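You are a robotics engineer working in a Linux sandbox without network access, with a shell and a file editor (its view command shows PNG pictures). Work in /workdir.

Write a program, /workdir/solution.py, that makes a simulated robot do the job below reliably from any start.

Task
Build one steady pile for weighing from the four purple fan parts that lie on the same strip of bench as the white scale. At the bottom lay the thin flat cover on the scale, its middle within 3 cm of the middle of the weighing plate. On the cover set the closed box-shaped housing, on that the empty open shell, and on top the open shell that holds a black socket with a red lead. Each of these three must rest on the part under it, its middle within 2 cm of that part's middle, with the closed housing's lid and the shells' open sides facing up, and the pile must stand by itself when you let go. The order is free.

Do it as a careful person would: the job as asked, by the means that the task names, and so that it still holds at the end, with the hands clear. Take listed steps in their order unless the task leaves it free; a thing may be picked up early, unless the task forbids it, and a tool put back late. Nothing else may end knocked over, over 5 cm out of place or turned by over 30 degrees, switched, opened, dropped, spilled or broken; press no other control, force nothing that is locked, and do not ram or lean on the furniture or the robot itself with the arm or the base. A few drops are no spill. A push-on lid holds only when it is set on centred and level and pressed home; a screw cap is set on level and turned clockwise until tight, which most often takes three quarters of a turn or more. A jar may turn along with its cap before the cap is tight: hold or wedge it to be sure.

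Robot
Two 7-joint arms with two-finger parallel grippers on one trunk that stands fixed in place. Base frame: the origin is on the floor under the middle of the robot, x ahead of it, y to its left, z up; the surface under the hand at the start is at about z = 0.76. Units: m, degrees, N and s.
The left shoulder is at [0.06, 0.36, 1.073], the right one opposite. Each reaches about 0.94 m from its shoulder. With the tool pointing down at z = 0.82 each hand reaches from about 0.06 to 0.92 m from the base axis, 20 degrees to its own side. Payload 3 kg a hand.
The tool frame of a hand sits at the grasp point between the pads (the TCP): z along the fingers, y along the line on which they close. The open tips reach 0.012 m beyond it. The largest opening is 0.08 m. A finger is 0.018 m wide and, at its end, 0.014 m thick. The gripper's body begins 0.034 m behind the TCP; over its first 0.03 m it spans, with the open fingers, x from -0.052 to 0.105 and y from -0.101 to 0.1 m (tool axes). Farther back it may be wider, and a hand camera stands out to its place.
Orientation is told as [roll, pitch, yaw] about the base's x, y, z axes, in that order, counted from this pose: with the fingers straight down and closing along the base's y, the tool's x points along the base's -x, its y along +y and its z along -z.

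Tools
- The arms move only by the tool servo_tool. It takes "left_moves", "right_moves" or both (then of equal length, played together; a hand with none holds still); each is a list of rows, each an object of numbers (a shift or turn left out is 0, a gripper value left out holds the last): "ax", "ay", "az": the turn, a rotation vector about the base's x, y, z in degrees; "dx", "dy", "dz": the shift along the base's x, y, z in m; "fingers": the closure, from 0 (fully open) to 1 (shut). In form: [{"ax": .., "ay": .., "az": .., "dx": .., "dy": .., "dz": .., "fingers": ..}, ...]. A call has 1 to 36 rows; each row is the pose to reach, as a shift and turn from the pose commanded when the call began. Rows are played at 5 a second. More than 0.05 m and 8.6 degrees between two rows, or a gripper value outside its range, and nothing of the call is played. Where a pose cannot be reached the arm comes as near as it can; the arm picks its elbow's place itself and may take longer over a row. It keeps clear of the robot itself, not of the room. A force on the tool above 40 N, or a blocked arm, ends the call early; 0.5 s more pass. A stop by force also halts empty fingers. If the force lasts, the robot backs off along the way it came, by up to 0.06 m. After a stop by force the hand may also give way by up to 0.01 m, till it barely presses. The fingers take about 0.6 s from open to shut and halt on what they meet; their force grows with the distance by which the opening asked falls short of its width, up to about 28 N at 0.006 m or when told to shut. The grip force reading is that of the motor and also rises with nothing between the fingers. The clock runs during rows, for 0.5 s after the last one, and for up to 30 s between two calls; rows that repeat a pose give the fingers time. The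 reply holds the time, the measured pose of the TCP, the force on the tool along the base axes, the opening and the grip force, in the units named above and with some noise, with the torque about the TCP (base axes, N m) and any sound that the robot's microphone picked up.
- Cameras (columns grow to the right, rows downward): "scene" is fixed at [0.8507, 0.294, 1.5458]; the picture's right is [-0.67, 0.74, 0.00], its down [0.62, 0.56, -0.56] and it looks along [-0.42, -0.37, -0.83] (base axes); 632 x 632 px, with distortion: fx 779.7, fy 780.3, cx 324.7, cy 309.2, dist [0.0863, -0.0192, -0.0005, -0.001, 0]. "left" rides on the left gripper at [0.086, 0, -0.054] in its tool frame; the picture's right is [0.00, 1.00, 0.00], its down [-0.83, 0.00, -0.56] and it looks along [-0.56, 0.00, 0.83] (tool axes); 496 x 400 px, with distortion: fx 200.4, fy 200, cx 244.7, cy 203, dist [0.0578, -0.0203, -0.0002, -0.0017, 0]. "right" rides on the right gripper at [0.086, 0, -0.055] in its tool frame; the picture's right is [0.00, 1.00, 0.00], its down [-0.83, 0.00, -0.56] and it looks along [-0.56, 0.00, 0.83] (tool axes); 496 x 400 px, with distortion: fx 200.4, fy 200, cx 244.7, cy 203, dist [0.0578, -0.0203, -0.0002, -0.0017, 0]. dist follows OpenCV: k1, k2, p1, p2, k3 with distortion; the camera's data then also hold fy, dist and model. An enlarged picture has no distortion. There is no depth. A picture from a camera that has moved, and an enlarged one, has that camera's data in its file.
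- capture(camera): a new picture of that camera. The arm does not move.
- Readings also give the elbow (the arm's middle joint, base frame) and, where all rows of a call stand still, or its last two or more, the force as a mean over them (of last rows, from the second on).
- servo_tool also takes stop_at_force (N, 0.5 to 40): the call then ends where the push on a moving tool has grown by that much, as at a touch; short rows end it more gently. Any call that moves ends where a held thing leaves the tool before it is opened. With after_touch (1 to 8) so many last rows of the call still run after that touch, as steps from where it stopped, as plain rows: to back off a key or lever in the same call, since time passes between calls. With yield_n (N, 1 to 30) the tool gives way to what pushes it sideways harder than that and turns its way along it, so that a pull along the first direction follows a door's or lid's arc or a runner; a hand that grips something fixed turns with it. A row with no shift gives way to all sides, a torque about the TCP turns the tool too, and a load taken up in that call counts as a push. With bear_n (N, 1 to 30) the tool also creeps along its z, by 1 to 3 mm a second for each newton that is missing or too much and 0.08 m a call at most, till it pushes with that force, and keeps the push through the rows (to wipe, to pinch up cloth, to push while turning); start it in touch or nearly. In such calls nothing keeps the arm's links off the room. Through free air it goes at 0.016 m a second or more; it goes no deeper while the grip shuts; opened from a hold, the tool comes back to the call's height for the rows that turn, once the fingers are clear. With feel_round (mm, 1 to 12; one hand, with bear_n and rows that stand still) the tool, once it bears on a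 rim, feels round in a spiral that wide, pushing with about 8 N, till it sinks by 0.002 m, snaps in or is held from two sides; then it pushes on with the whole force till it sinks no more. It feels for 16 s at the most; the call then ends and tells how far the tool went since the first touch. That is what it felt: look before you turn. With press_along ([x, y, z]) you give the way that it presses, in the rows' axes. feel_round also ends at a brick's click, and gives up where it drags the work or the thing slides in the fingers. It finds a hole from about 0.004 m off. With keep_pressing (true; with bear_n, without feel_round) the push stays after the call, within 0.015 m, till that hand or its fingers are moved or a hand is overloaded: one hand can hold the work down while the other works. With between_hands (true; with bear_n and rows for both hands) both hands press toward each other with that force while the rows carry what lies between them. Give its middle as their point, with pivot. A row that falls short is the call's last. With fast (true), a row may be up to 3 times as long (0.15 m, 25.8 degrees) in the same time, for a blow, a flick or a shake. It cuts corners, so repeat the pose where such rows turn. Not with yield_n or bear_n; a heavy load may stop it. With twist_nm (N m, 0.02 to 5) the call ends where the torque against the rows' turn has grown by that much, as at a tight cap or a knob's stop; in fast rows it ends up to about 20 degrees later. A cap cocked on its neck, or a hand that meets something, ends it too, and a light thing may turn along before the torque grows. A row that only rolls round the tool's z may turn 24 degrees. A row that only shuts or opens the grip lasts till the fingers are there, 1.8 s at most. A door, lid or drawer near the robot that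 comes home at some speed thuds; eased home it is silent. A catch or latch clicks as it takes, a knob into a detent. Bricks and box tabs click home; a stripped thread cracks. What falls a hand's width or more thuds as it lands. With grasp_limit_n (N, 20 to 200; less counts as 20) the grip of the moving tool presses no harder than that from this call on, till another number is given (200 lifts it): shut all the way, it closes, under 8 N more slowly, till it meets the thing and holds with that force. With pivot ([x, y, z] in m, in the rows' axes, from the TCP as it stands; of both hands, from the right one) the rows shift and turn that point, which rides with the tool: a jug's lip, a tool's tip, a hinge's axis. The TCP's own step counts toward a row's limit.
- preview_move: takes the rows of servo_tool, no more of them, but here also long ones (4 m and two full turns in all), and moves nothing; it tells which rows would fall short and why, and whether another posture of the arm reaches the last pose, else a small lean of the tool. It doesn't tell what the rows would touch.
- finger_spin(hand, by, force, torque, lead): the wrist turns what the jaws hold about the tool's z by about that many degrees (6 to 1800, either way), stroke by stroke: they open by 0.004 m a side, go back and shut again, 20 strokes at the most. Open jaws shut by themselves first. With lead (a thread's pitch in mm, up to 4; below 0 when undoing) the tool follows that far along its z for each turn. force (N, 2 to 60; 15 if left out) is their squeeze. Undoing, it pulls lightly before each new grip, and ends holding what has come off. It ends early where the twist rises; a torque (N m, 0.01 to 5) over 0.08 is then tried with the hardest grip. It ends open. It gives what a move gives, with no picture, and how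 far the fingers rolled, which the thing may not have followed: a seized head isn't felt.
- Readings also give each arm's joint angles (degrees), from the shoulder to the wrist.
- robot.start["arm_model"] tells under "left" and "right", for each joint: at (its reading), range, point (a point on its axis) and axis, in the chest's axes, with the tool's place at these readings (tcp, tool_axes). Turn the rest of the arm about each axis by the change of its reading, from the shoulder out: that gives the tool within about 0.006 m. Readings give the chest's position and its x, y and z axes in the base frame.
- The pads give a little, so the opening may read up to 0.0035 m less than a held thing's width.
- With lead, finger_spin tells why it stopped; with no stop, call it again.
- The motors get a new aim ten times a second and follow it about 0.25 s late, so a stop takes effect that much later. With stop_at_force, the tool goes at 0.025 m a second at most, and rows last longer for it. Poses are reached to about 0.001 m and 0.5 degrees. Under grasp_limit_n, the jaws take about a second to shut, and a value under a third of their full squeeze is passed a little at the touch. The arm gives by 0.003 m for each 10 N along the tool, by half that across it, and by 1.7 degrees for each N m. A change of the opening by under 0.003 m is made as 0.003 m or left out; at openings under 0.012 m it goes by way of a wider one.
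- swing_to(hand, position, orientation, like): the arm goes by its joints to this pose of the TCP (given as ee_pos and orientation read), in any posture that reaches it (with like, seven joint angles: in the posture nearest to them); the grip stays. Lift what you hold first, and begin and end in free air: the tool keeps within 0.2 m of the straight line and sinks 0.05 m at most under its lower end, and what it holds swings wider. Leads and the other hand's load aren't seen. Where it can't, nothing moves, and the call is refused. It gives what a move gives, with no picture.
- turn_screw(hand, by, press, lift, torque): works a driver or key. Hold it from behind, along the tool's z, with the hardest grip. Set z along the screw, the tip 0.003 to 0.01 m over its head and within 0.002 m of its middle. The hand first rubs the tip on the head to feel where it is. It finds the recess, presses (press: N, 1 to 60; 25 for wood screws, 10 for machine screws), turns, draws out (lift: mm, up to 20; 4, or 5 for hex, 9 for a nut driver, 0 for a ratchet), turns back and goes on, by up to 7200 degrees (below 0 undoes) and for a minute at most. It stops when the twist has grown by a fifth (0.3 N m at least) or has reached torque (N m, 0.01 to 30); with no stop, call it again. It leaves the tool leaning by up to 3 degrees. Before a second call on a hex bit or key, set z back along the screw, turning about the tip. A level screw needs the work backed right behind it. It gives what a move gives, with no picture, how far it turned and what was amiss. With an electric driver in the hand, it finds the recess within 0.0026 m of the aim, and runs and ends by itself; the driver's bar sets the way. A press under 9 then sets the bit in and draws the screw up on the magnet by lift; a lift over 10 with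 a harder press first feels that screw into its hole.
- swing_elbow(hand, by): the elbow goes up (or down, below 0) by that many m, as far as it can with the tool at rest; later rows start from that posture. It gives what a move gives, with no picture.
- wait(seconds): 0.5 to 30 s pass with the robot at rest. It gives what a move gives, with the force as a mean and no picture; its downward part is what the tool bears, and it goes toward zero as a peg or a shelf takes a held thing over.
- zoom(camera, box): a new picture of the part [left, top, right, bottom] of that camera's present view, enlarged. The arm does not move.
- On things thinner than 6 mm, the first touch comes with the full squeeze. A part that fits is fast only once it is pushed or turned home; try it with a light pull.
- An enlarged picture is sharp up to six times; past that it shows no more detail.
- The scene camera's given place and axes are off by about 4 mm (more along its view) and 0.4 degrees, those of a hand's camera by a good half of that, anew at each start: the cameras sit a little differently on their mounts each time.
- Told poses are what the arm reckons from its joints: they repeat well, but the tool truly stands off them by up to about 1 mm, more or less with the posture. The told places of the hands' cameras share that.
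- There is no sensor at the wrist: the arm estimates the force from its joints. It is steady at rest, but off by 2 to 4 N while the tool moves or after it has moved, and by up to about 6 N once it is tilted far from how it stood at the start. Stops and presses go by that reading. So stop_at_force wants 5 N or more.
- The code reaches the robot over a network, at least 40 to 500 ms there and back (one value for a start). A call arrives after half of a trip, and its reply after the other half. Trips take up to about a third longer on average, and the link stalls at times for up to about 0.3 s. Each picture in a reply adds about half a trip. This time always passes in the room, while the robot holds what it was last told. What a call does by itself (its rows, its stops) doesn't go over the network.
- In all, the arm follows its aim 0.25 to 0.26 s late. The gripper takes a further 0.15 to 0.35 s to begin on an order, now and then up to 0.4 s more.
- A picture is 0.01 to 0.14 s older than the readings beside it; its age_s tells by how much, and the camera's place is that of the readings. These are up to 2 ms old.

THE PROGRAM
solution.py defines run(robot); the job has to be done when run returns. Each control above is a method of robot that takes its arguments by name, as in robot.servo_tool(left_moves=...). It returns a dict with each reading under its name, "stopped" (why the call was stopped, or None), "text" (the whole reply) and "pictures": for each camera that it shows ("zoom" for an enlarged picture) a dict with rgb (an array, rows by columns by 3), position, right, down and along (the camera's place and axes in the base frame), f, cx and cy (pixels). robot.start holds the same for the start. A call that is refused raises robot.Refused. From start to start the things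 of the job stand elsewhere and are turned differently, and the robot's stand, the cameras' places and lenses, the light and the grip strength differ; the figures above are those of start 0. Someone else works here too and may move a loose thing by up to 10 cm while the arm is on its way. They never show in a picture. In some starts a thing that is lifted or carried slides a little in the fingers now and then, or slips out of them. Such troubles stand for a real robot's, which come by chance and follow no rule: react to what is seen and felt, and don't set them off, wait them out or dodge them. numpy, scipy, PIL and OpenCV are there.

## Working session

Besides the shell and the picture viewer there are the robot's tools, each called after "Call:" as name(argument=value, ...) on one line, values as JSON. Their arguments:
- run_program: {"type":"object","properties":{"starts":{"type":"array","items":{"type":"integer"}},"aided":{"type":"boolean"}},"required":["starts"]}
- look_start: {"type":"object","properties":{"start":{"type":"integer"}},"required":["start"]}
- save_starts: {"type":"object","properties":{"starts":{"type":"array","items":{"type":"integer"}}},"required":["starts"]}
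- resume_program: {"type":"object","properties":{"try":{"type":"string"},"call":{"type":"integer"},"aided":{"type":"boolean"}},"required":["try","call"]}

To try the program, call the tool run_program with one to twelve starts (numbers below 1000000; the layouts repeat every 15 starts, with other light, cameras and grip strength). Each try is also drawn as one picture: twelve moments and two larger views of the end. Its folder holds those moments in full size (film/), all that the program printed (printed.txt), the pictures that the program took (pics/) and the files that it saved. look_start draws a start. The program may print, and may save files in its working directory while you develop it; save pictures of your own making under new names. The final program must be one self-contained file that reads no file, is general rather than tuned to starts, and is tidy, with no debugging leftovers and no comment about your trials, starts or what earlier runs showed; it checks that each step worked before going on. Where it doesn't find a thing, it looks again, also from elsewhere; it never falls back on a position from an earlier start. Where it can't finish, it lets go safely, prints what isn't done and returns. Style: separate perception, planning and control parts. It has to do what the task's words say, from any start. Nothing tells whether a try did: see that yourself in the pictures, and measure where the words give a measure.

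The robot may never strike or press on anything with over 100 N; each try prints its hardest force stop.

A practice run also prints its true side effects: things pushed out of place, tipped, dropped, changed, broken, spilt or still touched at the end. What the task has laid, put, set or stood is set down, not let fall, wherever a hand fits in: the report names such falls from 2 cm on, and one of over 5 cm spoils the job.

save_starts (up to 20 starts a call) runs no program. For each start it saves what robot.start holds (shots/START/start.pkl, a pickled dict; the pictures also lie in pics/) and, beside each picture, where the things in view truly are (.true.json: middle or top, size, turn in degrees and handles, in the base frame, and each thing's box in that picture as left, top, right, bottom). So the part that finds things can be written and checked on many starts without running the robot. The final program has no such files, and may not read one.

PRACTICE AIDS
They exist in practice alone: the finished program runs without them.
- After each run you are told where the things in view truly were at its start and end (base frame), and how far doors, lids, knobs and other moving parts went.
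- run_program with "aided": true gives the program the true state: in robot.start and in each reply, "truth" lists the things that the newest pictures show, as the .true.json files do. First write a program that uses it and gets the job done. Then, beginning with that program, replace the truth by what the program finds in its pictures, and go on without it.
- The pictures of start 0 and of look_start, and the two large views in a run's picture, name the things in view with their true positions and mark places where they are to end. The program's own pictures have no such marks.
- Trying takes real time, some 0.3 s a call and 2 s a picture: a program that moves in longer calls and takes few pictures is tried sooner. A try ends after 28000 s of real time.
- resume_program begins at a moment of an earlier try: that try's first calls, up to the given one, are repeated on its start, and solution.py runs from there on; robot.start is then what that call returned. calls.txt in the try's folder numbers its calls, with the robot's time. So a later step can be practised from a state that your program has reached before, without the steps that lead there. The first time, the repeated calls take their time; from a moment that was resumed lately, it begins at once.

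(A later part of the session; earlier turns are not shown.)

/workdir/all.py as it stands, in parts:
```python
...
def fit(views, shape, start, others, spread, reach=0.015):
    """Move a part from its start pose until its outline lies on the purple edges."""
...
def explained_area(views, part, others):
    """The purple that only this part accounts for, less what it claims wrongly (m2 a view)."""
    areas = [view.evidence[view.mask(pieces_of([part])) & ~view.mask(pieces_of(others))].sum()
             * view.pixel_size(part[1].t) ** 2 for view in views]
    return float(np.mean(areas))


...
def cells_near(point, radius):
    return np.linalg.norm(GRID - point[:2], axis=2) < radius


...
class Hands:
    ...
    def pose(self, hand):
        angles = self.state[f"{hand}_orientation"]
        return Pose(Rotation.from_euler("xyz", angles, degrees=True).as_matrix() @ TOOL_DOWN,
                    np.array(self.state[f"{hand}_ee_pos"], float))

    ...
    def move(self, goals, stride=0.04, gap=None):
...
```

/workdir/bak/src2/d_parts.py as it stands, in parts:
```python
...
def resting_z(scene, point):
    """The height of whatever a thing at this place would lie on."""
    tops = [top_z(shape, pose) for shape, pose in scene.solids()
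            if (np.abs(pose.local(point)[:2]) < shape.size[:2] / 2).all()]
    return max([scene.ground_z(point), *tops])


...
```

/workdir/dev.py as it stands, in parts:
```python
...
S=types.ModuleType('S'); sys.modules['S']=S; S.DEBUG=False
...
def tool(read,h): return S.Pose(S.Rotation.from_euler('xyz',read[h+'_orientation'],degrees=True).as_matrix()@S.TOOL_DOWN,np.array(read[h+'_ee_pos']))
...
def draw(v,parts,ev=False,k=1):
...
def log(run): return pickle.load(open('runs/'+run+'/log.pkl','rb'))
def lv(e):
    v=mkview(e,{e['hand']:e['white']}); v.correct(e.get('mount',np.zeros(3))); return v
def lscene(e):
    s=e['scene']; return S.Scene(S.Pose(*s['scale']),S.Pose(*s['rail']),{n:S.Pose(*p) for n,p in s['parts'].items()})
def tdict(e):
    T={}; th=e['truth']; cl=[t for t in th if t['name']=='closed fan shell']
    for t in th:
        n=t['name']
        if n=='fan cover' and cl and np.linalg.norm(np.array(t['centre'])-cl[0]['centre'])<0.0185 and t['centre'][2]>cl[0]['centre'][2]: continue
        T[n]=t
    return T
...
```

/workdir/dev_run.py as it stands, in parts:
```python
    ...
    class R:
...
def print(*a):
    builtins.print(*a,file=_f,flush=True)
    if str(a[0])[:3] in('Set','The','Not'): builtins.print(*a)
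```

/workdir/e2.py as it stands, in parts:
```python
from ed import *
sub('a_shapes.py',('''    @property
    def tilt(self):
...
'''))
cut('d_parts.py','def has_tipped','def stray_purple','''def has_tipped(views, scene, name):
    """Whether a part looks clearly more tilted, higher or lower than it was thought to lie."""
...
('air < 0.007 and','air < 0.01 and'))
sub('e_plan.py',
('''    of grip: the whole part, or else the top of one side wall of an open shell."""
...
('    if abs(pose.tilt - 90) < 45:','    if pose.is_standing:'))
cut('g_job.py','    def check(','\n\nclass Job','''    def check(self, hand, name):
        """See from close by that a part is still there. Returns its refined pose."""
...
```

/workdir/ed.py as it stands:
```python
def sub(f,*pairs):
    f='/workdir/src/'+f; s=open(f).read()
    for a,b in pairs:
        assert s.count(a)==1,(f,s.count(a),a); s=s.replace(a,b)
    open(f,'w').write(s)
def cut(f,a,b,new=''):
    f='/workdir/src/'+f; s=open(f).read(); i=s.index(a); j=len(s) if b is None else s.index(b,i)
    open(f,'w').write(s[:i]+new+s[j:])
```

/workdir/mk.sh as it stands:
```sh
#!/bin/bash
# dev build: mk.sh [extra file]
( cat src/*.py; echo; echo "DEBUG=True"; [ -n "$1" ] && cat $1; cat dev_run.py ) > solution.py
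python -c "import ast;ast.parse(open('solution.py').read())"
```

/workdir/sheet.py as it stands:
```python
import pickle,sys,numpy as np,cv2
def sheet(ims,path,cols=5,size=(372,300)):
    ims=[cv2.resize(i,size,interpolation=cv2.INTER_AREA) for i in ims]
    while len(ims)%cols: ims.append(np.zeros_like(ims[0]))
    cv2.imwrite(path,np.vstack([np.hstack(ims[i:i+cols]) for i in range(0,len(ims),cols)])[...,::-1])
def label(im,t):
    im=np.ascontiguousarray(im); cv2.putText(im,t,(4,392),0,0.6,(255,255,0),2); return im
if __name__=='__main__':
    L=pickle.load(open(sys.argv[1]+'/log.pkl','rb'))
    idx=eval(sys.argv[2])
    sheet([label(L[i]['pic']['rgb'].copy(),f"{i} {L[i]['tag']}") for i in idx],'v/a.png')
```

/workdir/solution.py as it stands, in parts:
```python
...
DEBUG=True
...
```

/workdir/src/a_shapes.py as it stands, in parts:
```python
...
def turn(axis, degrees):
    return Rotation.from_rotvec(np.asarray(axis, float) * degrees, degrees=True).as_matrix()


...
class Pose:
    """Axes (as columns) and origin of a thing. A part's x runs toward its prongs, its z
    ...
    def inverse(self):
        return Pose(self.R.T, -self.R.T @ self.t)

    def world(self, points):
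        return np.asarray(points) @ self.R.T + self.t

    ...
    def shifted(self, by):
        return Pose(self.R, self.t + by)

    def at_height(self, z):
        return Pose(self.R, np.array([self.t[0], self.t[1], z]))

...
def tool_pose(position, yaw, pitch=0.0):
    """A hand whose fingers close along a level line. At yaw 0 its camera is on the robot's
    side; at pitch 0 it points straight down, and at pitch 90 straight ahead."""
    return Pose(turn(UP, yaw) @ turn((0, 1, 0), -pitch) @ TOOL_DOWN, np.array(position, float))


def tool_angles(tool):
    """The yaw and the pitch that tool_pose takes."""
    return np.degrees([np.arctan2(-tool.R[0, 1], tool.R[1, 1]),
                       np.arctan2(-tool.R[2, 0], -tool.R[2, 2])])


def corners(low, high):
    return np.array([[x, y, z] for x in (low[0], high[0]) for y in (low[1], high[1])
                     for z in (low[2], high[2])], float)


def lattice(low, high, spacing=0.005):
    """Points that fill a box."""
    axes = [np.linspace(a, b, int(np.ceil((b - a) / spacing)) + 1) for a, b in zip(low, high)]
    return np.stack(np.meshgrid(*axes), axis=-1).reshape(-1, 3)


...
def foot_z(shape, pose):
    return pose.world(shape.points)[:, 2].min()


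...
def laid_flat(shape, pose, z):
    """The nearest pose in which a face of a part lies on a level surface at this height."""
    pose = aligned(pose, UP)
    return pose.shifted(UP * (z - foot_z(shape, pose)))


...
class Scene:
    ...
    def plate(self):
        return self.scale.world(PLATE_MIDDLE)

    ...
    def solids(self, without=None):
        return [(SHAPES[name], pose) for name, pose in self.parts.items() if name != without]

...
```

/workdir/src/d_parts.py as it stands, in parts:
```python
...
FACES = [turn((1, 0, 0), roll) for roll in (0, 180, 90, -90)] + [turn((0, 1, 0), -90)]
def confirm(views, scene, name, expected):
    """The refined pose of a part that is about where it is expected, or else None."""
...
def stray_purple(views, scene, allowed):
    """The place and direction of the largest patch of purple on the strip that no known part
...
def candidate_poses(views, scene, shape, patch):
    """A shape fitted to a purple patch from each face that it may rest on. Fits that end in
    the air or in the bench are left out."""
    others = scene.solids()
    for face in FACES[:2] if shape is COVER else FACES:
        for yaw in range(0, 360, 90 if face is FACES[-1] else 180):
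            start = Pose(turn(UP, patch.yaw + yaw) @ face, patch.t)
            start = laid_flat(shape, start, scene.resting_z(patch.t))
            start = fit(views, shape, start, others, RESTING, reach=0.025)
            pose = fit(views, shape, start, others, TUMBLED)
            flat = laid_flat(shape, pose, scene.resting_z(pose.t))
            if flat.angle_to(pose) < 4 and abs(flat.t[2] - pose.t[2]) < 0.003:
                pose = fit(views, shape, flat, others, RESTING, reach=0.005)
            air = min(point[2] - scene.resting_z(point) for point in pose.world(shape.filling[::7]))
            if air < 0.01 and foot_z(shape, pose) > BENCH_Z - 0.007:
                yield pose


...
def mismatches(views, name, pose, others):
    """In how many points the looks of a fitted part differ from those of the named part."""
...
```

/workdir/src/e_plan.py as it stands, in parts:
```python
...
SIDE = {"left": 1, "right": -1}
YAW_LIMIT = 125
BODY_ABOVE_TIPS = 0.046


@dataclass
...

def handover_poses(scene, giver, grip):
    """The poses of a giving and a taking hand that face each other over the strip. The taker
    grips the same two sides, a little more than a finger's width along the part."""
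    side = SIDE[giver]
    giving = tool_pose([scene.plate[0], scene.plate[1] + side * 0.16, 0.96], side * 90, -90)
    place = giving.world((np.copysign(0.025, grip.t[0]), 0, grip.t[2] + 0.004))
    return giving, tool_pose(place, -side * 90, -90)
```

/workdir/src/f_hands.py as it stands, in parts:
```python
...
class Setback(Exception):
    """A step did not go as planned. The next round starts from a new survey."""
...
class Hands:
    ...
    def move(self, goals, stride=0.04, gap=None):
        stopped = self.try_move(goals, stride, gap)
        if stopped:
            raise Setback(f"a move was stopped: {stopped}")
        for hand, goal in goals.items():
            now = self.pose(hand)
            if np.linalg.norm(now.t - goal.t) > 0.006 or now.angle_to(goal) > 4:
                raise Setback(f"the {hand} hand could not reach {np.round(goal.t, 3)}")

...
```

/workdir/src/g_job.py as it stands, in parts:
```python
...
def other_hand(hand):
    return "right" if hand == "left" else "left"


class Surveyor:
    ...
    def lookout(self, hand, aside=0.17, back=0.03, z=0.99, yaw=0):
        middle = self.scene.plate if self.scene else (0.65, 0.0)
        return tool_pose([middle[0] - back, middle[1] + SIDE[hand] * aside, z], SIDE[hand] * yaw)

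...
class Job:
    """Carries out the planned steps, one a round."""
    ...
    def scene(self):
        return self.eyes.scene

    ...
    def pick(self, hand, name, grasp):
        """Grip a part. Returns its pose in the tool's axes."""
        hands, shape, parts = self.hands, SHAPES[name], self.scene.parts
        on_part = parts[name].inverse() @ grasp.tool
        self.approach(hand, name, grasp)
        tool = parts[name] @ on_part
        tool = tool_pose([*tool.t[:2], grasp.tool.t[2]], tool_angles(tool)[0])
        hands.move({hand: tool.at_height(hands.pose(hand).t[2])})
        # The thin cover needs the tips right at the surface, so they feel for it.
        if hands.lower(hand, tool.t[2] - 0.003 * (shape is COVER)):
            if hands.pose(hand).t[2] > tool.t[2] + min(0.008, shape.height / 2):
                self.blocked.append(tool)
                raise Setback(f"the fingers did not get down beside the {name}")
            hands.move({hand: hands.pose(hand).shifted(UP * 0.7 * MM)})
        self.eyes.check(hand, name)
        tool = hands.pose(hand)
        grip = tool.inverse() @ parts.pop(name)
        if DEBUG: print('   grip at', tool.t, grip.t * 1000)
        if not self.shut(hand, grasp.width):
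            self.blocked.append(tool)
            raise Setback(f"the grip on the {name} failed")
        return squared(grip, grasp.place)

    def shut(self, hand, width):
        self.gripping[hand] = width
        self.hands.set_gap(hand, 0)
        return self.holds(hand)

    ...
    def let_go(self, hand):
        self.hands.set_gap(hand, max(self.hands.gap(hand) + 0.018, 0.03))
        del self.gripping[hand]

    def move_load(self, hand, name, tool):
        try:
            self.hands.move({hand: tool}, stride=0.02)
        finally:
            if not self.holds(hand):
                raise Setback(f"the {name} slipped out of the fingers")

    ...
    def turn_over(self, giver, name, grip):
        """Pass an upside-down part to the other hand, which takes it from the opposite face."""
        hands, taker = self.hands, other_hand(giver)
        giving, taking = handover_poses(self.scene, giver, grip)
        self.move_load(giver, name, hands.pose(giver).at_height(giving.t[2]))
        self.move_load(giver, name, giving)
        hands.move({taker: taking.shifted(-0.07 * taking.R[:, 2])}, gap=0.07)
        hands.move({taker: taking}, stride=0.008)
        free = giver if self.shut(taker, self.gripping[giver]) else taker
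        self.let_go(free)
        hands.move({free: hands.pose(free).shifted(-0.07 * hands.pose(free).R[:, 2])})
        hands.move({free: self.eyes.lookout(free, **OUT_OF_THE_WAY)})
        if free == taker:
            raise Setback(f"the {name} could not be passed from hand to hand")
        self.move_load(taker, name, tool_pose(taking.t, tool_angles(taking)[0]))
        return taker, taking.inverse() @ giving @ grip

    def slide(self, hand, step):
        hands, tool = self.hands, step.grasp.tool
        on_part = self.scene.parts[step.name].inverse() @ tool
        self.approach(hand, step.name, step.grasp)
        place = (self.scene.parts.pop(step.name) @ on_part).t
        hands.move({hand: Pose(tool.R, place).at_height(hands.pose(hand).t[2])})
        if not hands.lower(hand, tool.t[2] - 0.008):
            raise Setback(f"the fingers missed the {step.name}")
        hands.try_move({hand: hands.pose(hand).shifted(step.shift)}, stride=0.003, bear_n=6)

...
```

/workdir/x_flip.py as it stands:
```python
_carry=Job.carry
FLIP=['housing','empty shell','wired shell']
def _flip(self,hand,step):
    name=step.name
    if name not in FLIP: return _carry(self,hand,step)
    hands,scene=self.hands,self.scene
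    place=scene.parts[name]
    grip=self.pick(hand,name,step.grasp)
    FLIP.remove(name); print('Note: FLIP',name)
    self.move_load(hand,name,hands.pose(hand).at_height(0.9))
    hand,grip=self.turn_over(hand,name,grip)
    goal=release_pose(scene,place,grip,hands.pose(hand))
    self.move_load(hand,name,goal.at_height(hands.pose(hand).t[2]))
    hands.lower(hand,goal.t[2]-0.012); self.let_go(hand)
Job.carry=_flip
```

View /workdir/runs/012_start2/film.png

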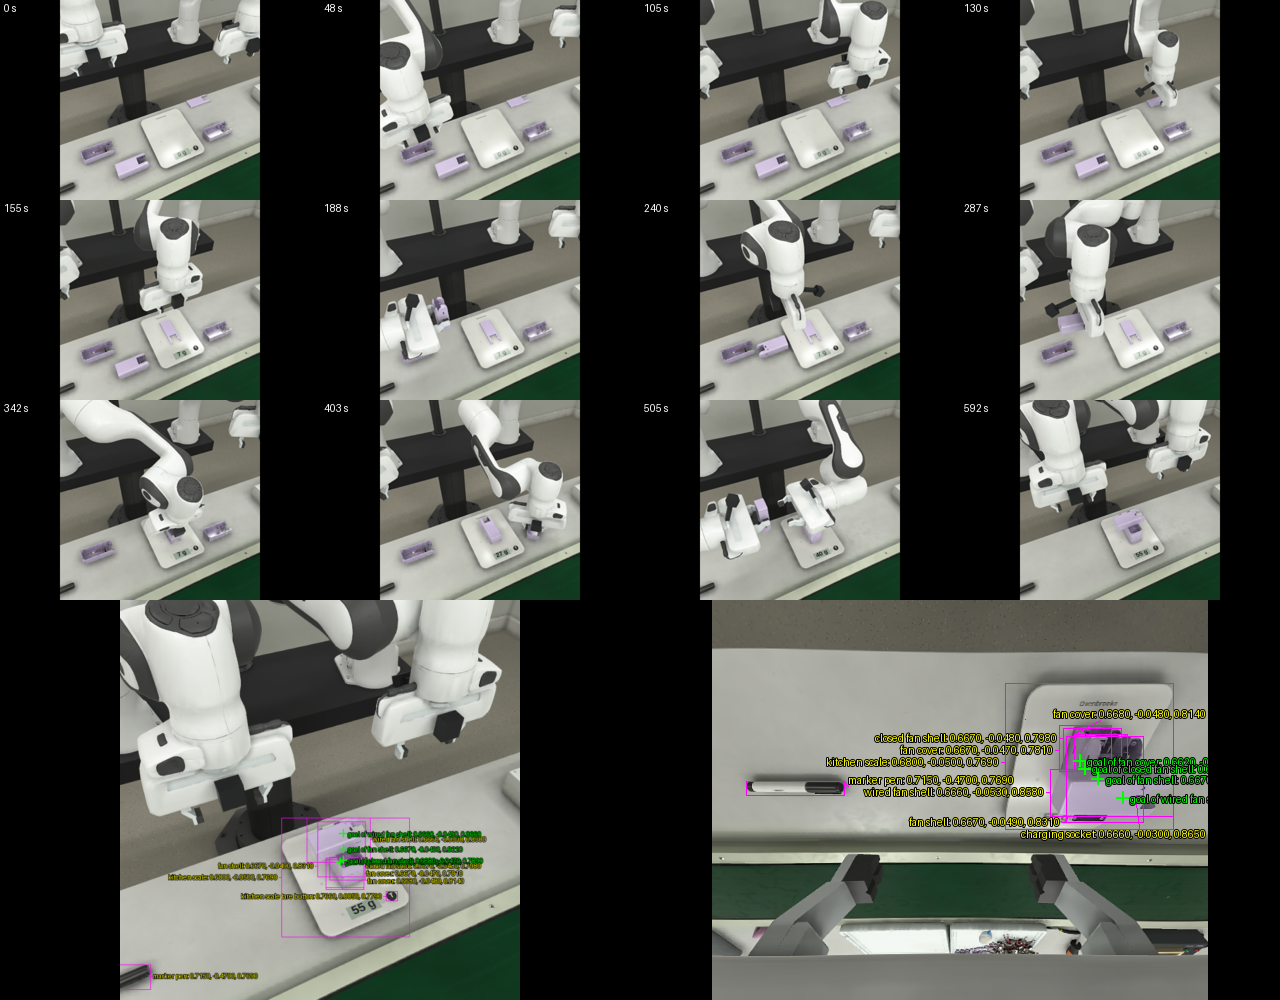

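```bash
cd /workdir && awk '{t=$2+0} NR>1' runs/012_start2/calls.txt | sed -n '70,86p' | cut -c1-420; cat > t8.py <<'E'
from dev import *
L=log('012_start2'); S.DEBUG=2
ii=[i for i,e in enumerate(L) if e['tag'].startswith('inspect') and e['read']['time']>500][:3]
vs=[lv(L[i]) for i in ii]; sc=lscene(L[ii[0]])
patch=S.stray_purple(vs,sc,S.cells_near(np.array([0.666,-0.265]),0.1))
for p in S.candidate_poses(vs,sc,S.SHELL,patch):
    print(round(p.tilt),round(p.yaw),p.t*1000,S.explained_area(vs,(S.SHELL,p),sc.solids())*1e4,S.mismatches(vs,'wired shell',p,sc.solids()))
print(tdict(L[ii[0]])['wired fan shell'])
sheet([L[i]['pic']['rgb'] for i in ii],'v/a.png',3,(496,400))
E
python t8.py
```

```text
71 214.9 s servo_tool
72 218.7 s servo_tool
73 219.2 s capture
74 219.8 s capture
75 225.0 s servo_tool
76 225.4 s zoom
77 229.4 s servo_tool
78 229.8 s zoom
79 233.8 s servo_tool
80 234.2 s zoom
81 240.0 s servo_tool
82 241.7 s servo_tool
83 243.4 s servo_tool
84 247.3 s servo_tool
85 247.7 s capture
86 249.4 s servo_tool
87 253.5 s servo_tool
      face 1 [0.1 0.2 0.2] [-0.  0.  0.]
      red [0. 0. 0.]
0 -84 [ 666.2 -268.8  773.4] 31.016859734695327 1
      face 1 [0. 0. 0.] [0. 0. 0.]
0 96 [ 666.  -265.7  773.4] 35.60884020568951 1
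      face 1 [0.1] [0.]
      red [0. 0. 0.]
79 -84 [ 659.5 -269.3  780.8] 22.560356214882255 1
      face -1 [0.] [-0.]
101 97 [ 658.8 -265.9  780.4] 23.036721736902916 0
      face -1 [0.1] [-0.]
      red [0. 0. 0.]
101 -84 [ 659.1 -268.9  780.3] 22.514708562361037 2
      face 1 [0.] [0.1]
      face -1 [0.1] [0.]
      red [0. 0. 0.]
104 112 [ 665.9 -295.2  810.9] -1.3337195828285373 3
{'name': 'wired fan shell', 'centre': [0.666, -0.266, 0.773], 'size': [0.105, 0.044, 0.027], 'yaw': 96.0, 'tilt': 180, 'foot_top_z': [0.76, 0.787]}
```

View /workdir/v/a.png

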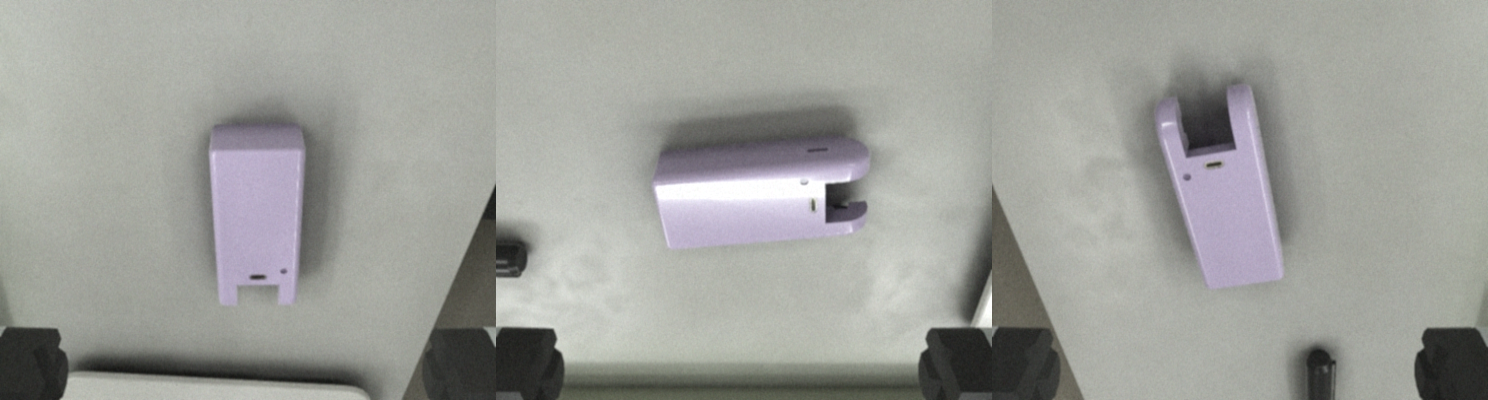

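```bash
cd /workdir && cat >> t8.py <<'E'
shape=S.SHELL; ims=[]
for yaw in (0,180):
    start=S.Pose(S.turn(S.UP,patch.yaw+yaw)@S.FACES[1],patch.t); start=S.laid_flat(shape,start,0.76)
    a=S.fit(vs,shape,start,sc.solids(),S.RESTING,reach=0.025); b=S.fit(vs,shape,a,sc.solids(),S.TUMBLED)
    for p in (start,a,b): print(round(p.tilt),round(p.yaw),p.t*1000,S.foot_z(shape,p),S.explained_area(vs,(S.SHELL,p),sc.solids())*1e4)
    ims+=[draw(v,[(shape,a)],True) for v in vs]
sheet(ims,'v/a.png',3,(496,400))
E
python t8.py | tail -6
```

```text
180 -90 [ 667.5 -275.   773.5] 0.76 27.942608650481635
180 -84 [ 666.3 -269.2  773.5] 0.7599578066131889 31.451424179546883
178 -84 [ 666.3 -269.   772. ] 0.7577394938343207 32.28949991175403
180 90 [ 667.5 -275.   773.5] 0.76 26.627205552715722
180 96 [ 666.1 -265.7  773.5] 0.7599504378829379 37.08244812428165
178 96 [ 666.1 -265.5  772.4] 0.7578392122180607 37.773232298328026
```

View /workdir/v/a.png

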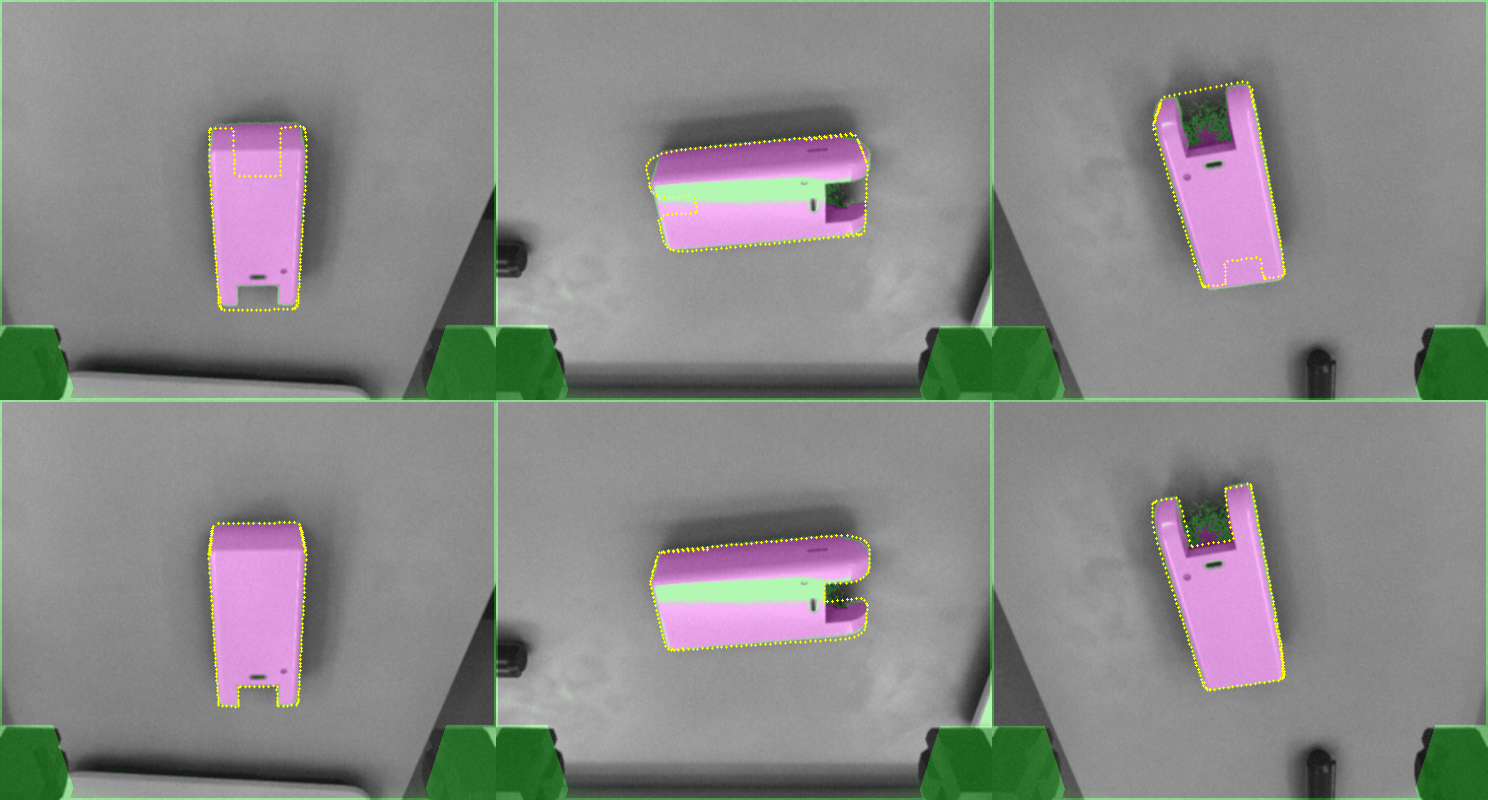

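```bash
cd /workdir && python - <<'E'
from ed import *
sub('d_parts.py',('''            air = min(point[2] - scene.resting_z(point) for point in pose.world(shape.filling[::7]))
''','''            air = min(point[2] - scene.resting_z(point) for point in pose.world(points))
'''),('''    others = scene.solids()
    for face in''','''    others, points = scene.solids(), lattice(-shape.size / 2, shape.size / 2, 0.012)
    for face in'''))
E
cat > x_reach.py <<'E'
def run(robot):
    job=Job(robot); h=job.hands
    def go(goals,**k):
        try: h.move(goals,**k); return True
        except Exception as e:
            print('   ',e,{q:(h.pose(q).t,tool_angles(h.pose(q)).round()) for q in goals}, h.state['text'][:260]); return False
    for giver,x,y in(('right',0.6,-0.2),('left',0.6,0.15)):
        taker=other_hand(giver); s=SIDE[giver]
        go({q:tool_pose([0.6,SIDE[q]*0.3,1.0],SIDE[q]*90) for q in SIDE})
        giving=tool_pose([x,y,0.96],s*90,-90)
        print(giver,'give',go({giver:giving},gap=0.044),h.state[giver+'_joint angles'])
        for off in(0.025,0.035,0.045,0.06,-0.035,-0.045):
            taking=tool_pose(giving.world((off,0,0.004)),-s*90,-90)
            a=go({taker:taking.shifted(-0.07*taking.R[:,2])},gap=0.064); b=go({taker:taking},stride=0.008)
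            print(off,a,b,h.state[taker+'_joint angles'])
            go({taker:taking.shifted(-0.07*taking.R[:,2])})
        go({q:h.pose(q).shifted([0,SIDE[q]*0.1,0.03]) for q in SIDE})
E
./mk.sh x_reach.py
```

```text
(no output)
```

Call:
run_program(starts=[2], aided=true)

```text
start 2: the program ran to its end; ended at 95 s after 42 calls; force stops 0; side effects: none; picture: runs/013_start2/film.png
truly, at the start (base frame, m): fan cover middle [0.562, 0.142, 0.763], turned 90.0 degrees; kitchen scale pan top [0.662, -0.05, 0.778], turned 90.0 degrees; closed fan shell middle [0.735, -0.22, 0.774], turned 90.0 degrees; fan shell middle [0.735, 0.12, 0.774], turned 90.0 degrees; fan cover middle [0.735, -0.222, 0.79], turned 90.0 degrees; wired fan shell middle [0.635, -0.31, 0.774], turned 90.0 degrees; belt speed dial middle [0.664, 0.415, 0.827], turned to 0.0 degrees (shut -60.0, open 60.0); belt direction switch middle [0.734, 0.412, 0.827], turned to 0.0 degrees (shut 0.0, open 60.0); socket lead middle [0.636, -0.312, 0.779], turned to -80.0 degrees (shut 0.0, open 105.0); charging socket middle [0.635, -0.287, 0.766], turned 90.0 degrees; small button middle [0.649, -0.291, 0.764], turned 90.0 degrees; kitchen scale tare button middle [0.766, 0.005, 0.779], slid to -0.0 (shut 0.0, open 0.002); belt mains switch middle [0.734, 0.478, 0.827], turned to 60.0 degrees (shut 0.0, open 60.0); kitchen scale middle [0.68, -0.05, 0.769], turned 90.0 degrees; belt stop button middle [0.668, 0.525, 0.825], slid to -0.0 (shut 0.0, open 0.004); marker pen middle [0.715, -0.47, 0.769], turned 90.0 degrees
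truly, at the end (base frame, m): fan cover middle [0.562, 0.142, 0.763], turned 90.0 degrees; kitchen scale pan top [0.662, -0.05, 0.778], turned 90.0 degrees; closed fan shell middle [0.735, -0.22, 0.774], turned 90.0 degrees; fan shell middle [0.735, 0.12, 0.774], turned 90.0 degrees; fan cover middle [0.735, -0.222, 0.79], turned 90.0 degrees; wired fan shell middle [0.635, -0.31, 0.774], turned 90.0 degrees; kitchen scale middle [0.68, -0.05, 0.769], turned 90.0 degrees; kitchen scale tare button middle [0.766, 0.005, 0.779], slid to -0.0 (shut 0.0, open 0.002); belt speed dial middle [0.664, 0.415, 0.827], turned to 0.0 degrees (shut -60.0, open 60.0); belt direction switch middle [0.734, 0.412, 0.827], turned to 0.0 degrees (shut 0.0, open 60.0); belt mains switch middle [0.734, 0.478, 0.827], turned to 60.0 degrees (shut 0.0, open 60.0); charging socket middle [0.635, -0.287, 0.766], turned 90.0 degrees; belt stop button middle [0.668, 0.525, 0.825], slid to -0.0 (shut 0.0, open 0.004); socket lead middle [0.636, -0.312, 0.779], turned to -80.0 degrees (shut 0.0, open 105.0); belt start button middle [0.668, 0.575, 0.825], slid to -0.0 (shut 0.0, open 0.004)
truly, parts that move: belt speed dial turns from -60 (shut) to 60 (open) degrees: 0 at the start, 0 to 0 on the way, 0 at the end; belt direction switch turns from 0 (shut) to 60 (open) degrees: 0 at the start, 0 to 0 on the way, 0 at the end; socket lead turns from 0 (shut) to 105 (open) degrees: -80 at the start, -80 to -80 on the way, -80 at the end; kitchen scale tare button slides from 0 (shut) to 2 (open) mm: -0 at the start, -0 to -0 on the way, -0 at the end; belt mains switch turns from 0 (shut) to 60 (open) degrees: 60 at the start, 60 to 60 on the way, 60 at the end; belt stop button slides from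 0 (shut) to 4 (open) mm: -0 at the start, -0 to -0 on the way, -0 at the end; belt start button slides from 0 (shut) to 4 (open) mm: -0 at the start, -0 to -0 on the way, -0 at the end
```

```bash
cd /workdir && cat runs/013_start2/dbg.txt | cut -c1-420
```

```text
right give True [-14.6, 28.2, 9.9, 119.9, 82.8, 89.5, 32.5]
0.025 True True [17.0, 42.6, 23.9, 93.7, 106.5, 55.1, 36.0]
0.035 True True [17.5, 41.6, 23.3, 93.9, 106.9, 55.6, 36.8]
0.045 True True [16.8, 40.4, 24.3, 94.5, 106.9, 54.7, 37.3]
0.06 True True [16.0, 39.0, 25.2, 94.9, 106.4, 54.1, 38.4]
-0.035 True True [17.5, 49.2, 23.1, 91.4, 106.6, 56.6, 31.6]
-0.045 True True [18.1, 50.4, 22.4, 90.7, 106.9, 57.1, 31.0]
left give True [-5.2, 27.4, 6.0, 120.5, 88.8, 87.6, 31.8]
0.025 True True [8.0, 39.7, 28.7, 100.7, 102.7, 57.4, 34.7]
0.035 True True [7.4, 38.4, 29.5, 101.5, 103.6, 56.5, 34.8]
0.045 True True [6.9, 37.5, 30.0, 101.6, 103.0, 56.4, 35.9]
0.06 True True [6.4, 35.9, 30.7, 101.9, 102.9, 56.0, 37.2]
-0.035 True True [7.5, 47.0, 29.1, 98.6, 102.2, 57.5, 29.4]
-0.045 True True [8.5, 48.0, 27.9, 98.0, 102.5, 58.2, 28.9]
```

```bash
cd /workdir && python - <<'E'
from ed import *
cut('e_plan.py','def handover_poses',None,'''def handover_poses(scene, giver, grip):
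    """The poses of a giving and a taking hand that face each other beside the scale. The taker
    grips the same two sides, a little more than a finger's width along the part."""
    side, y = SIDE[giver], scene.plate[1] + (0.15 if scene.plate[1] < 0.05 else -0.15)
    giving = tool_pose([min(scene.plate[0], HANDOVER_X), y, HANDOVER_Z], side * 90, -90)
    place = giving.world((np.copysign(0.027, grip.t[0]), 0, grip.t[2] + 0.002))
    return giving, tool_pose(place, -side * 90, -90)
''')
sub('e_plan.py',('BODY_ABOVE_TIPS = 0.046\n','BODY_ABOVE_TIPS = 0.046\nHANDOVER_X, HANDOVER_Z = 0.58, 0.96     # where both arms can hold their hands level\n'))
cut('g_job.py','        self.move_load(giver, name, hands.pose(giver).at_height','    def slide(','''        width, waiting = self.gripping[giver], taking.shifted(-0.07 * taking.R[:, 2])
        self.move_load(giver, name, hands.pose(giver).at_height(giving.t[2]))
        hands.move({taker: self.eyes.lookout(taker, aside=0.45, yaw=90)}, gap=width + 0.022)
        self.move_load(giver, name, upright(giving))
        self.move_load(giver, name, giving)
        free = taker
        try:
            hands.move({taker: Pose(taking.R, hands.pose(taker).t)})
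            hands.move({taker: waiting})
            hands.move({taker: taking}, stride=0.008)
            if self.shut(taker, width):
                free = giver
            self.let_go(free)
        finally:
            hands.move({free: hands.pose(free).shifted(-0.07 * hands.pose(free).R[:, 2])})
            hands.move({free: self.eyes.lookout(free, aside=0.45, yaw=90)})
        if free == taker:
            raise Setback(f"the {name} could not be passed from hand to hand")
        self.move_load(taker, name, upright(taking))
        return taker, taking.inverse() @ giving @ grip

''')
sub('g_job.py',('''                    tool = hands.pose(hand)
                    hands.move({hand: tool_pose(tool.t, tool_angles(tool)[0])})
''','''                    hands.move({hand: upright(hands.pose(hand))})
'''))
sub('a_shapes.py',('''def corners(''','''def upright(tool):
    return tool_pose(tool.t, tool_angles(tool)[0])


def corners('''))
sub('f_hands.py',('''                raise Setback(f"the {hand} hand''','''                if DEBUG: print('   short', now.t, tool_angles(now), tool_angles(goal), self.state['text'][:300])
                raise Setback(f"the {hand} hand'''))
E
./mk.sh x_flip.py
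```

```text
(no output)
```

Call:
run_program(starts=[2], aided=true)

```text
start 2: the program ran to its end; ended at 993 s after 357 calls; force stops 0; side effects: none; picture: runs/014_start2/film.png
truly, at the start (base frame, m): fan cover middle [0.562, 0.142, 0.763], turned 90.0 degrees; kitchen scale pan top [0.662, -0.05, 0.778], turned 90.0 degrees; closed fan shell middle [0.735, -0.22, 0.774], turned 90.0 degrees; fan shell middle [0.735, 0.12, 0.774], turned 90.0 degrees; fan cover middle [0.735, -0.222, 0.79], turned 90.0 degrees; wired fan shell middle [0.635, -0.31, 0.774], turned 90.0 degrees; belt speed dial middle [0.664, 0.415, 0.827], turned to 0.0 degrees (shut -60.0, open 60.0); belt direction switch middle [0.734, 0.412, 0.827], turned to 0.0 degrees (shut 0.0, open 60.0); socket lead middle [0.636, -0.312, 0.779], turned to -80.0 degrees (shut 0.0, open 105.0); charging socket middle [0.635, -0.287, 0.766], turned 90.0 degrees; small button middle [0.649, -0.291, 0.764], turned 90.0 degrees; kitchen scale tare button middle [0.766, 0.005, 0.779], slid to -0.0 (shut 0.0, open 0.002); belt mains switch middle [0.734, 0.478, 0.827], turned to 60.0 degrees (shut 0.0, open 60.0); kitchen scale middle [0.68, -0.05, 0.769], turned 90.0 degrees; belt stop button middle [0.668, 0.525, 0.825], slid to -0.0 (shut 0.0, open 0.004); marker pen middle [0.715, -0.47, 0.769], turned 90.0 degrees
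truly, at the end (base frame, m): fan cover middle [0.672, -0.049, 0.781], turned 1.0 degrees; kitchen scale pan top [0.662, -0.05, 0.778], turned 90.0 degrees; closed fan shell middle [0.668, -0.048, 0.798], turned 1.0 degrees; fan shell middle [0.666, -0.049, 0.831], turned -179.0 degrees; fan cover middle [0.667, -0.048, 0.815], turned 1.0 degrees; wired fan shell middle [0.666, -0.049, 0.858], turned -89.0 degrees; charging socket middle [0.666, -0.073, 0.851], turned -89.0 degrees; small button middle [0.652, -0.069, 0.849], turned -89.0 degrees; socket lead middle [0.665, -0.047, 0.862], turned to -82.5 degrees (shut 0.0, open 105.0); kitchen scale tare button middle [0.766, 0.005, 0.779], slid to -0.0 (shut 0.0, open 0.002); kitchen scale middle [0.68, -0.05, 0.769], turned 90.0 degrees; belt speed dial middle [0.664, 0.415, 0.827], turned to 0.0 degrees (shut -60.0, open 60.0); marker pen middle [0.715, -0.47, 0.769], turned 90.0 degrees; belt direction switch middle [0.734, 0.412, 0.827], turned to 0.0 degrees (shut 0.0, open 60.0); belt mains switch middle [0.734, 0.478, 0.827], turned to 60.0 degrees (shut 0.0, open 60.0)
truly, parts that move: belt speed dial turns from -60 (shut) to 60 (open) degrees: 0 at the start, 0 to 0 on the way, 0 at the end; belt direction switch turns from 0 (shut) to 60 (open) degrees: 0 at the start, 0 to 0 on the way, 0 at the end; socket lead turns from 0 (shut) to 105 (open) degrees: -80 at the start, -82.5 to -75.8 on the way, -82.5 at the end; kitchen scale tare button slides from 0 (shut) to 2 (open) mm: -0 at the start, -0 to -0 on the way, -0 at the end; belt mains switch turns from 0 (shut) to 60 (open) degrees: 60 at the start, 60 to 60 on the way, 60 at the end; belt stop button slides from 0 (shut) to 4 (open) mm: -0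 at the start, -0 to -0 on the way, -0 at the end
Note: FLIP housing
Setback: the left hand could not reach [ 0.735 -0.243  0.987]
Setback: the empty shell is not where it was
Note: FLIP empty shell
Setback: the right hand could not reach [0.656 0.186 0.986]
Note: FLIP wired shell
Setback: the left hand could not reach [ 0.636 -0.288  0.934]
Setback: the right hand could not reach [0.58 0.1  0.96]
Setback: the right hand could not reach [0.58  0.097 0.933]
The pile stands on the scale.
```

```bash
cd /workdir && cat > db.sh <<'E'
#!/bin/bash
cat runs/$1/dbg.txt | cut -c1-${3:-170} | grep -v "scale 0" | grep -v "confirm.* 0.9\|confirm.* 1.0" | sed -n "/Carry cover/,\$p" | tail -${2:-40}
E
chmod +x db.sh; ./db.sh 014_start2 50 330
```

```text
left 
Setback: the left hand could not reach [ 0.636 -0.288  0.934]
   identify [('wired shell', 37.1, 180, 90), ('wired shell', 31.5, 0, 90), ('wired shell', 27.2, 0, -90), ('wired shell', 24.8, 180, -90)]
   found wired shell [ 0.623 -0.225  0.773] [ 0.851  1.541 -3.235]
765 Carry wired shell [ 0.623 -0.225  0.773] 180 90 90.0 [ 0.623 -0.23   0.775] 0.064 -> [ 0.665 -0.05   0.858]
   grip at [ 0.623 -0.228  0.774] [-4.309 -0.034  1.056]
   short [0.584 0.074 0.961] [-75.8  -0.1] [-90.  -0.] time: 810.9
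left_ee_pos: [0.6371, 0.4, 0.9903]
left_orientation: [0.1, -0.1, 90.2]
left_force: [0.8, 0.4, 0.4]
left_torque: [-0.01, 0.07, -0.33]
left_finger_gap: 0.0659
left_grasp_force: 0.0
left_joint angles: [67.5, 70.1, -95.2, 112.1, 69.5, 87.2, 45.2]
left_elbow: [0.2488, 0.1191, 1.188]
right_ee_
Setback: the right hand could not reach [0.58 0.1  0.96]
   identify [('wired shell', 37.4, 176, -77), ('wired shell', 32.7, 6, -77), ('wired shell', 28.7, 4, 103), ('wired shell', 25.4, 175, 103)]
   found wired shell [0.576 0.082 0.778] [ 0.754  0.658 -4.637]
853 Carry wired shell [0.576 0.082 0.778] 176 -77 -77.0 [0.575 0.087 0.779] 0.064 -> [ 0.665 -0.05   0.858]
   grip at [0.576 0.085 0.779] [-4.963  0.232  0.868]
   short [0.58  0.098 0.934] [-89.8 -18.8] [-90.  -0.] time: 922.1
left_ee_pos: [0.6348, 0.3997, 0.9899]
left_orientation: [0.2, -0.1, 90.0]
left_force: [1.0, 1.6, -0.4]
left_torque: [-0.09, 0.12, -0.41]
left_finger_gap: 0.0606
left_grasp_force: 0.1
left_joint angles: [66.2, 80.4, -100.3, 112.0, 77.0, 95.9, 42.7]
left_elbow: [0.2589, 0.1101, 1.1399]
rig
Setback: the right hand could not reach [0.58  0.097 0.933]
   short [0.58  0.097 0.933] [-89.868 -18.9  ] [-89.868  -0.   ] time: 924.5
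left_ee_pos: [0.6348, 0.3994, 0.99]
left_orientation: [0.2, -0.1, 90.0]
left_force: [1.1, 1.4, -0.5]
left_torque: [-0.09, 0.18, -0.39]
left_finger_gap: 0.0606
left_grasp_force: 0.1
left_joint angles: [66.2, 80.4, -100.3, 112.0, 77.0, 95.9, 42.7]
left_elbow: [0.2589, 0.1101, 1.1399]
right
   identify [('wired shell', 35.4, 0, -90), ('wired shell', 29.1, 180, -90), ('wired shell', 27.7, 0, 90), ('wired shell', 23.8, 176, 90)]
   found wired shell [0.581 0.149 0.774] [ 0.754  0.658 -4.637]
946 Carry wired shell [0.581 0.149 0.774] 0 -90 -90.0 [0.581 0.154 0.775] 0.064 -> [ 0.665 -0.05   0.858]
   confirm wired shell 0.86 [-0. -0.  0.]
   grip at [0.581 0.153 0.775] [-4.591  0.454  1.269]
   laid [ 0.775 -0.102  0.315]
   tipped wired shell 1.5 -1.4 0.94 0.95
The pile stands on the scale.
```

```bash
cd /workdir && grep -v "^left_\|^right\|^rig\|scale 0\|confirm\|identify\|^left \|tipped" runs/014_start2/dbg.txt | cut -c1-150 | sed -n '5,40p'; python - <<'E'
from dev import *
L=log('014_start2')
for e in L:
    if e['tag'].startswith('overview') and e['hand']=='left': print(round(e['read']['time']),e['read']['left_joint angles'],e['read']['left_elbow'])
    if e['tag'].startswith('overview') and e['hand']=='right': print('      R',e['read']['right_joint angles'])
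E
```

```text
92 Carry cover [0.562 0.142 0.763] 0 90 90.0 [0.562 0.137 0.772] 0.064 -> [ 0.667 -0.047  0.781]
   grip at [0.562 0.138 0.773] [-5.244 -0.284  9.819]
   laid [-0.391 -0.099  0.263]
132 Carry housing [ 0.735 -0.221  0.777] 0 90 -90.0 [ 0.735 -0.226  0.775] 0.064 -> [ 0.667 -0.048  0.8  ]
   grip at [ 0.735 -0.226  0.775] [ 5.075  0.264 -1.407]
Note: FLIP housing
   short [ 0.685 -0.134  0.986] [89.7 -0.1] [89.538 -0.   ] time: 198.3
Setback: the left hand could not reach [ 0.735 -0.243  0.987]
   found housing [ 0.686 -0.112  0.795] [ 0.851  1.541 -3.235]
242 Carry housing [ 0.686 -0.112  0.795] 174 -90 -90.0 [ 0.686 -0.107  0.793] 0.065 -> [ 0.667 -0.048  0.8  ]
   grip at [ 0.686 -0.108  0.793] [-5.33  -0.25  -1.294]
   laid [ 0.285 -1.     2.586]
   found housing [ 0.668 -0.048  0.801] [ 0.851  1.541 -3.235]
346 Carry empty shell [0.737 0.119 0.774] 0 89 -91.0 [0.736 0.114 0.775] 0.064 -> [ 0.668 -0.048  0.831]
Setback: the empty shell is not where it was
   found empty shell [0.652 0.164 0.774] [ 0.754  0.658 -4.637]
   found housing [ 0.668 -0.048  0.801] [ 0.851  1.541 -3.235]
414 Carry empty shell [0.652 0.164 0.774] 0 78 -102.0 [0.651 0.159 0.775] 0.064 -> [ 0.668 -0.048  0.831]
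   grip at [0.651 0.159 0.775] [4.726 0.012 1.24 ]
Note: FLIP empty shell
   short [0.595 0.115 0.987] [-92.101   0.1  ] [-101.585   -0.   ] time: 485.5
Setback: the right hand could not reach [0.656 0.186 0.986]
   found empty shell [0.595 0.093 0.774] [ 0.754  0.658 -4.637]
   found housing [ 0.668 -0.049  0.801] [ 0.754  0.658 -4.637]
560 Carry empty shell [0.595 0.093 0.774] 180 88 -92.0 [0.594 0.088 0.775] 0.064 -> [ 0.668 -0.049  0.831]
   grip at [0.594 0.086 0.775] [ 4.919 -0.26   1.982]
   laid [0.241 0.8   1.023]
658 Carry wired shell [ 0.636 -0.31   0.773] 0 90 90.0 [ 0.636 -0.315  0.775] 0.064 -> [ 0.665 -0.049  0.858]
   grip at [ 0.635 -0.314  0.775] [-4.744 -0.598  1.823]
Note: FLIP wired shell
   short [ 0.623 -0.203  0.932] [89.898 -0.4  ] [90.031 -0.   ] time: 725.9
Setback: the left hand could not reach [ 0.636 -0.288  0.934]
   found wired shell [ 0.623 -0.225  0.773] [ 0.851  1.541 -3.235]
765 Carry wired shell [ 0.623 -0.225  0.773] 180 90 90.0 [ 0.623 -0.23   0.775] 0.064 -> [ 0.665 -0.05   0.858]
   grip at [ 0.623 -0.228  0.774] [-4.309 -0.034  1.056]
   short [0.584 0.074 0.961] [-75.8  -0.1] [-90.  -0.] time: 810.9
2 [12.7, 12.4, 6.3, 115.0, -1.7, 52.7, 19.9] [0.202, 0.319, 1.3639]
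      R [10.8, 12.4, 8.4, 115.1, -2.3, 52.7, 20.3]
132 [20.0, 17.6, 2.8, 107.5, -1.4, 54.9, 23.5] [0.2221, 0.2971, 1.349]
      R [14.5, 12.9, -0.7, 114.2, 0.1, 53.1, 13.8]
226 [82.2, 42.4, -72.1, 104.2, 43.9, 67.8, -4.2] [0.1692, 0.141, 1.2888]
      R [33.5, 13.5, -20.8, 114.4, 6.0, 53.3, 9.6]
328 [61.9, 23.8, -43.7, 106.5, 19.4, 57.5, 10.0] [0.1961, 0.226, 1.338]
      R [33.4, 13.5, -20.8, 114.3, 6.0, 53.3, 9.7]
373 [65.7, 25.1, -48.0, 106.6, 21.8, 57.8, 8.6] [0.1911, 0.218, 1.336]
      R [38.4, 14.1, -26.1, 114.4, 7.8, 53.2, 8.3]
516 [77.5, 34.1, -63.6, 105.7, 34.4, 62.2, 1.0] [0.177, 0.1729, 1.3141]
      R [50.7, 16.2, -39.3, 114.0, 13.0, 54.1, 4.6]
658 [81.6, 40.3, -70.4, 104.8, 41.7, 66.0, -3.1] [0.1701, 0.148, 1.296]
      R [39.7, 14.1, -27.4, 114.5, 8.4, 53.2, 7.8]
749 [86.4, 64.6, -88.4, 101.9, 65.0, 83.7, -13.9] [0.16, 0.079, 1.207]
      R [36.3, 13.8, -23.8, 114.4, 6.6, 53.2, 9.2]
837 [86.7, 64.7, -88.6, 102.3, 65.3, 83.6, -13.8] [0.1591, 0.0788, 1.2061]
      R [21.5, 12.8, -8.3, 114.6, 2.8, 52.6, 11.7]
930 [86.5, 77.0, -96.6, 102.4, 76.2, 93.3, -17.1] [0.1601, 0.06, 1.1531]
      R [4.8, 12.3, 9.2, 115.2, -2.6, 52.5, 15.5]
991 [86.9, 72.0, -93.4, 102.4, 71.9, 89.1, -16.3] [0.158, 0.0662, 1.1752]
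      R [4.9, 12.5, 9.2, 114.9, -2.5, 52.8, 15.2]
```

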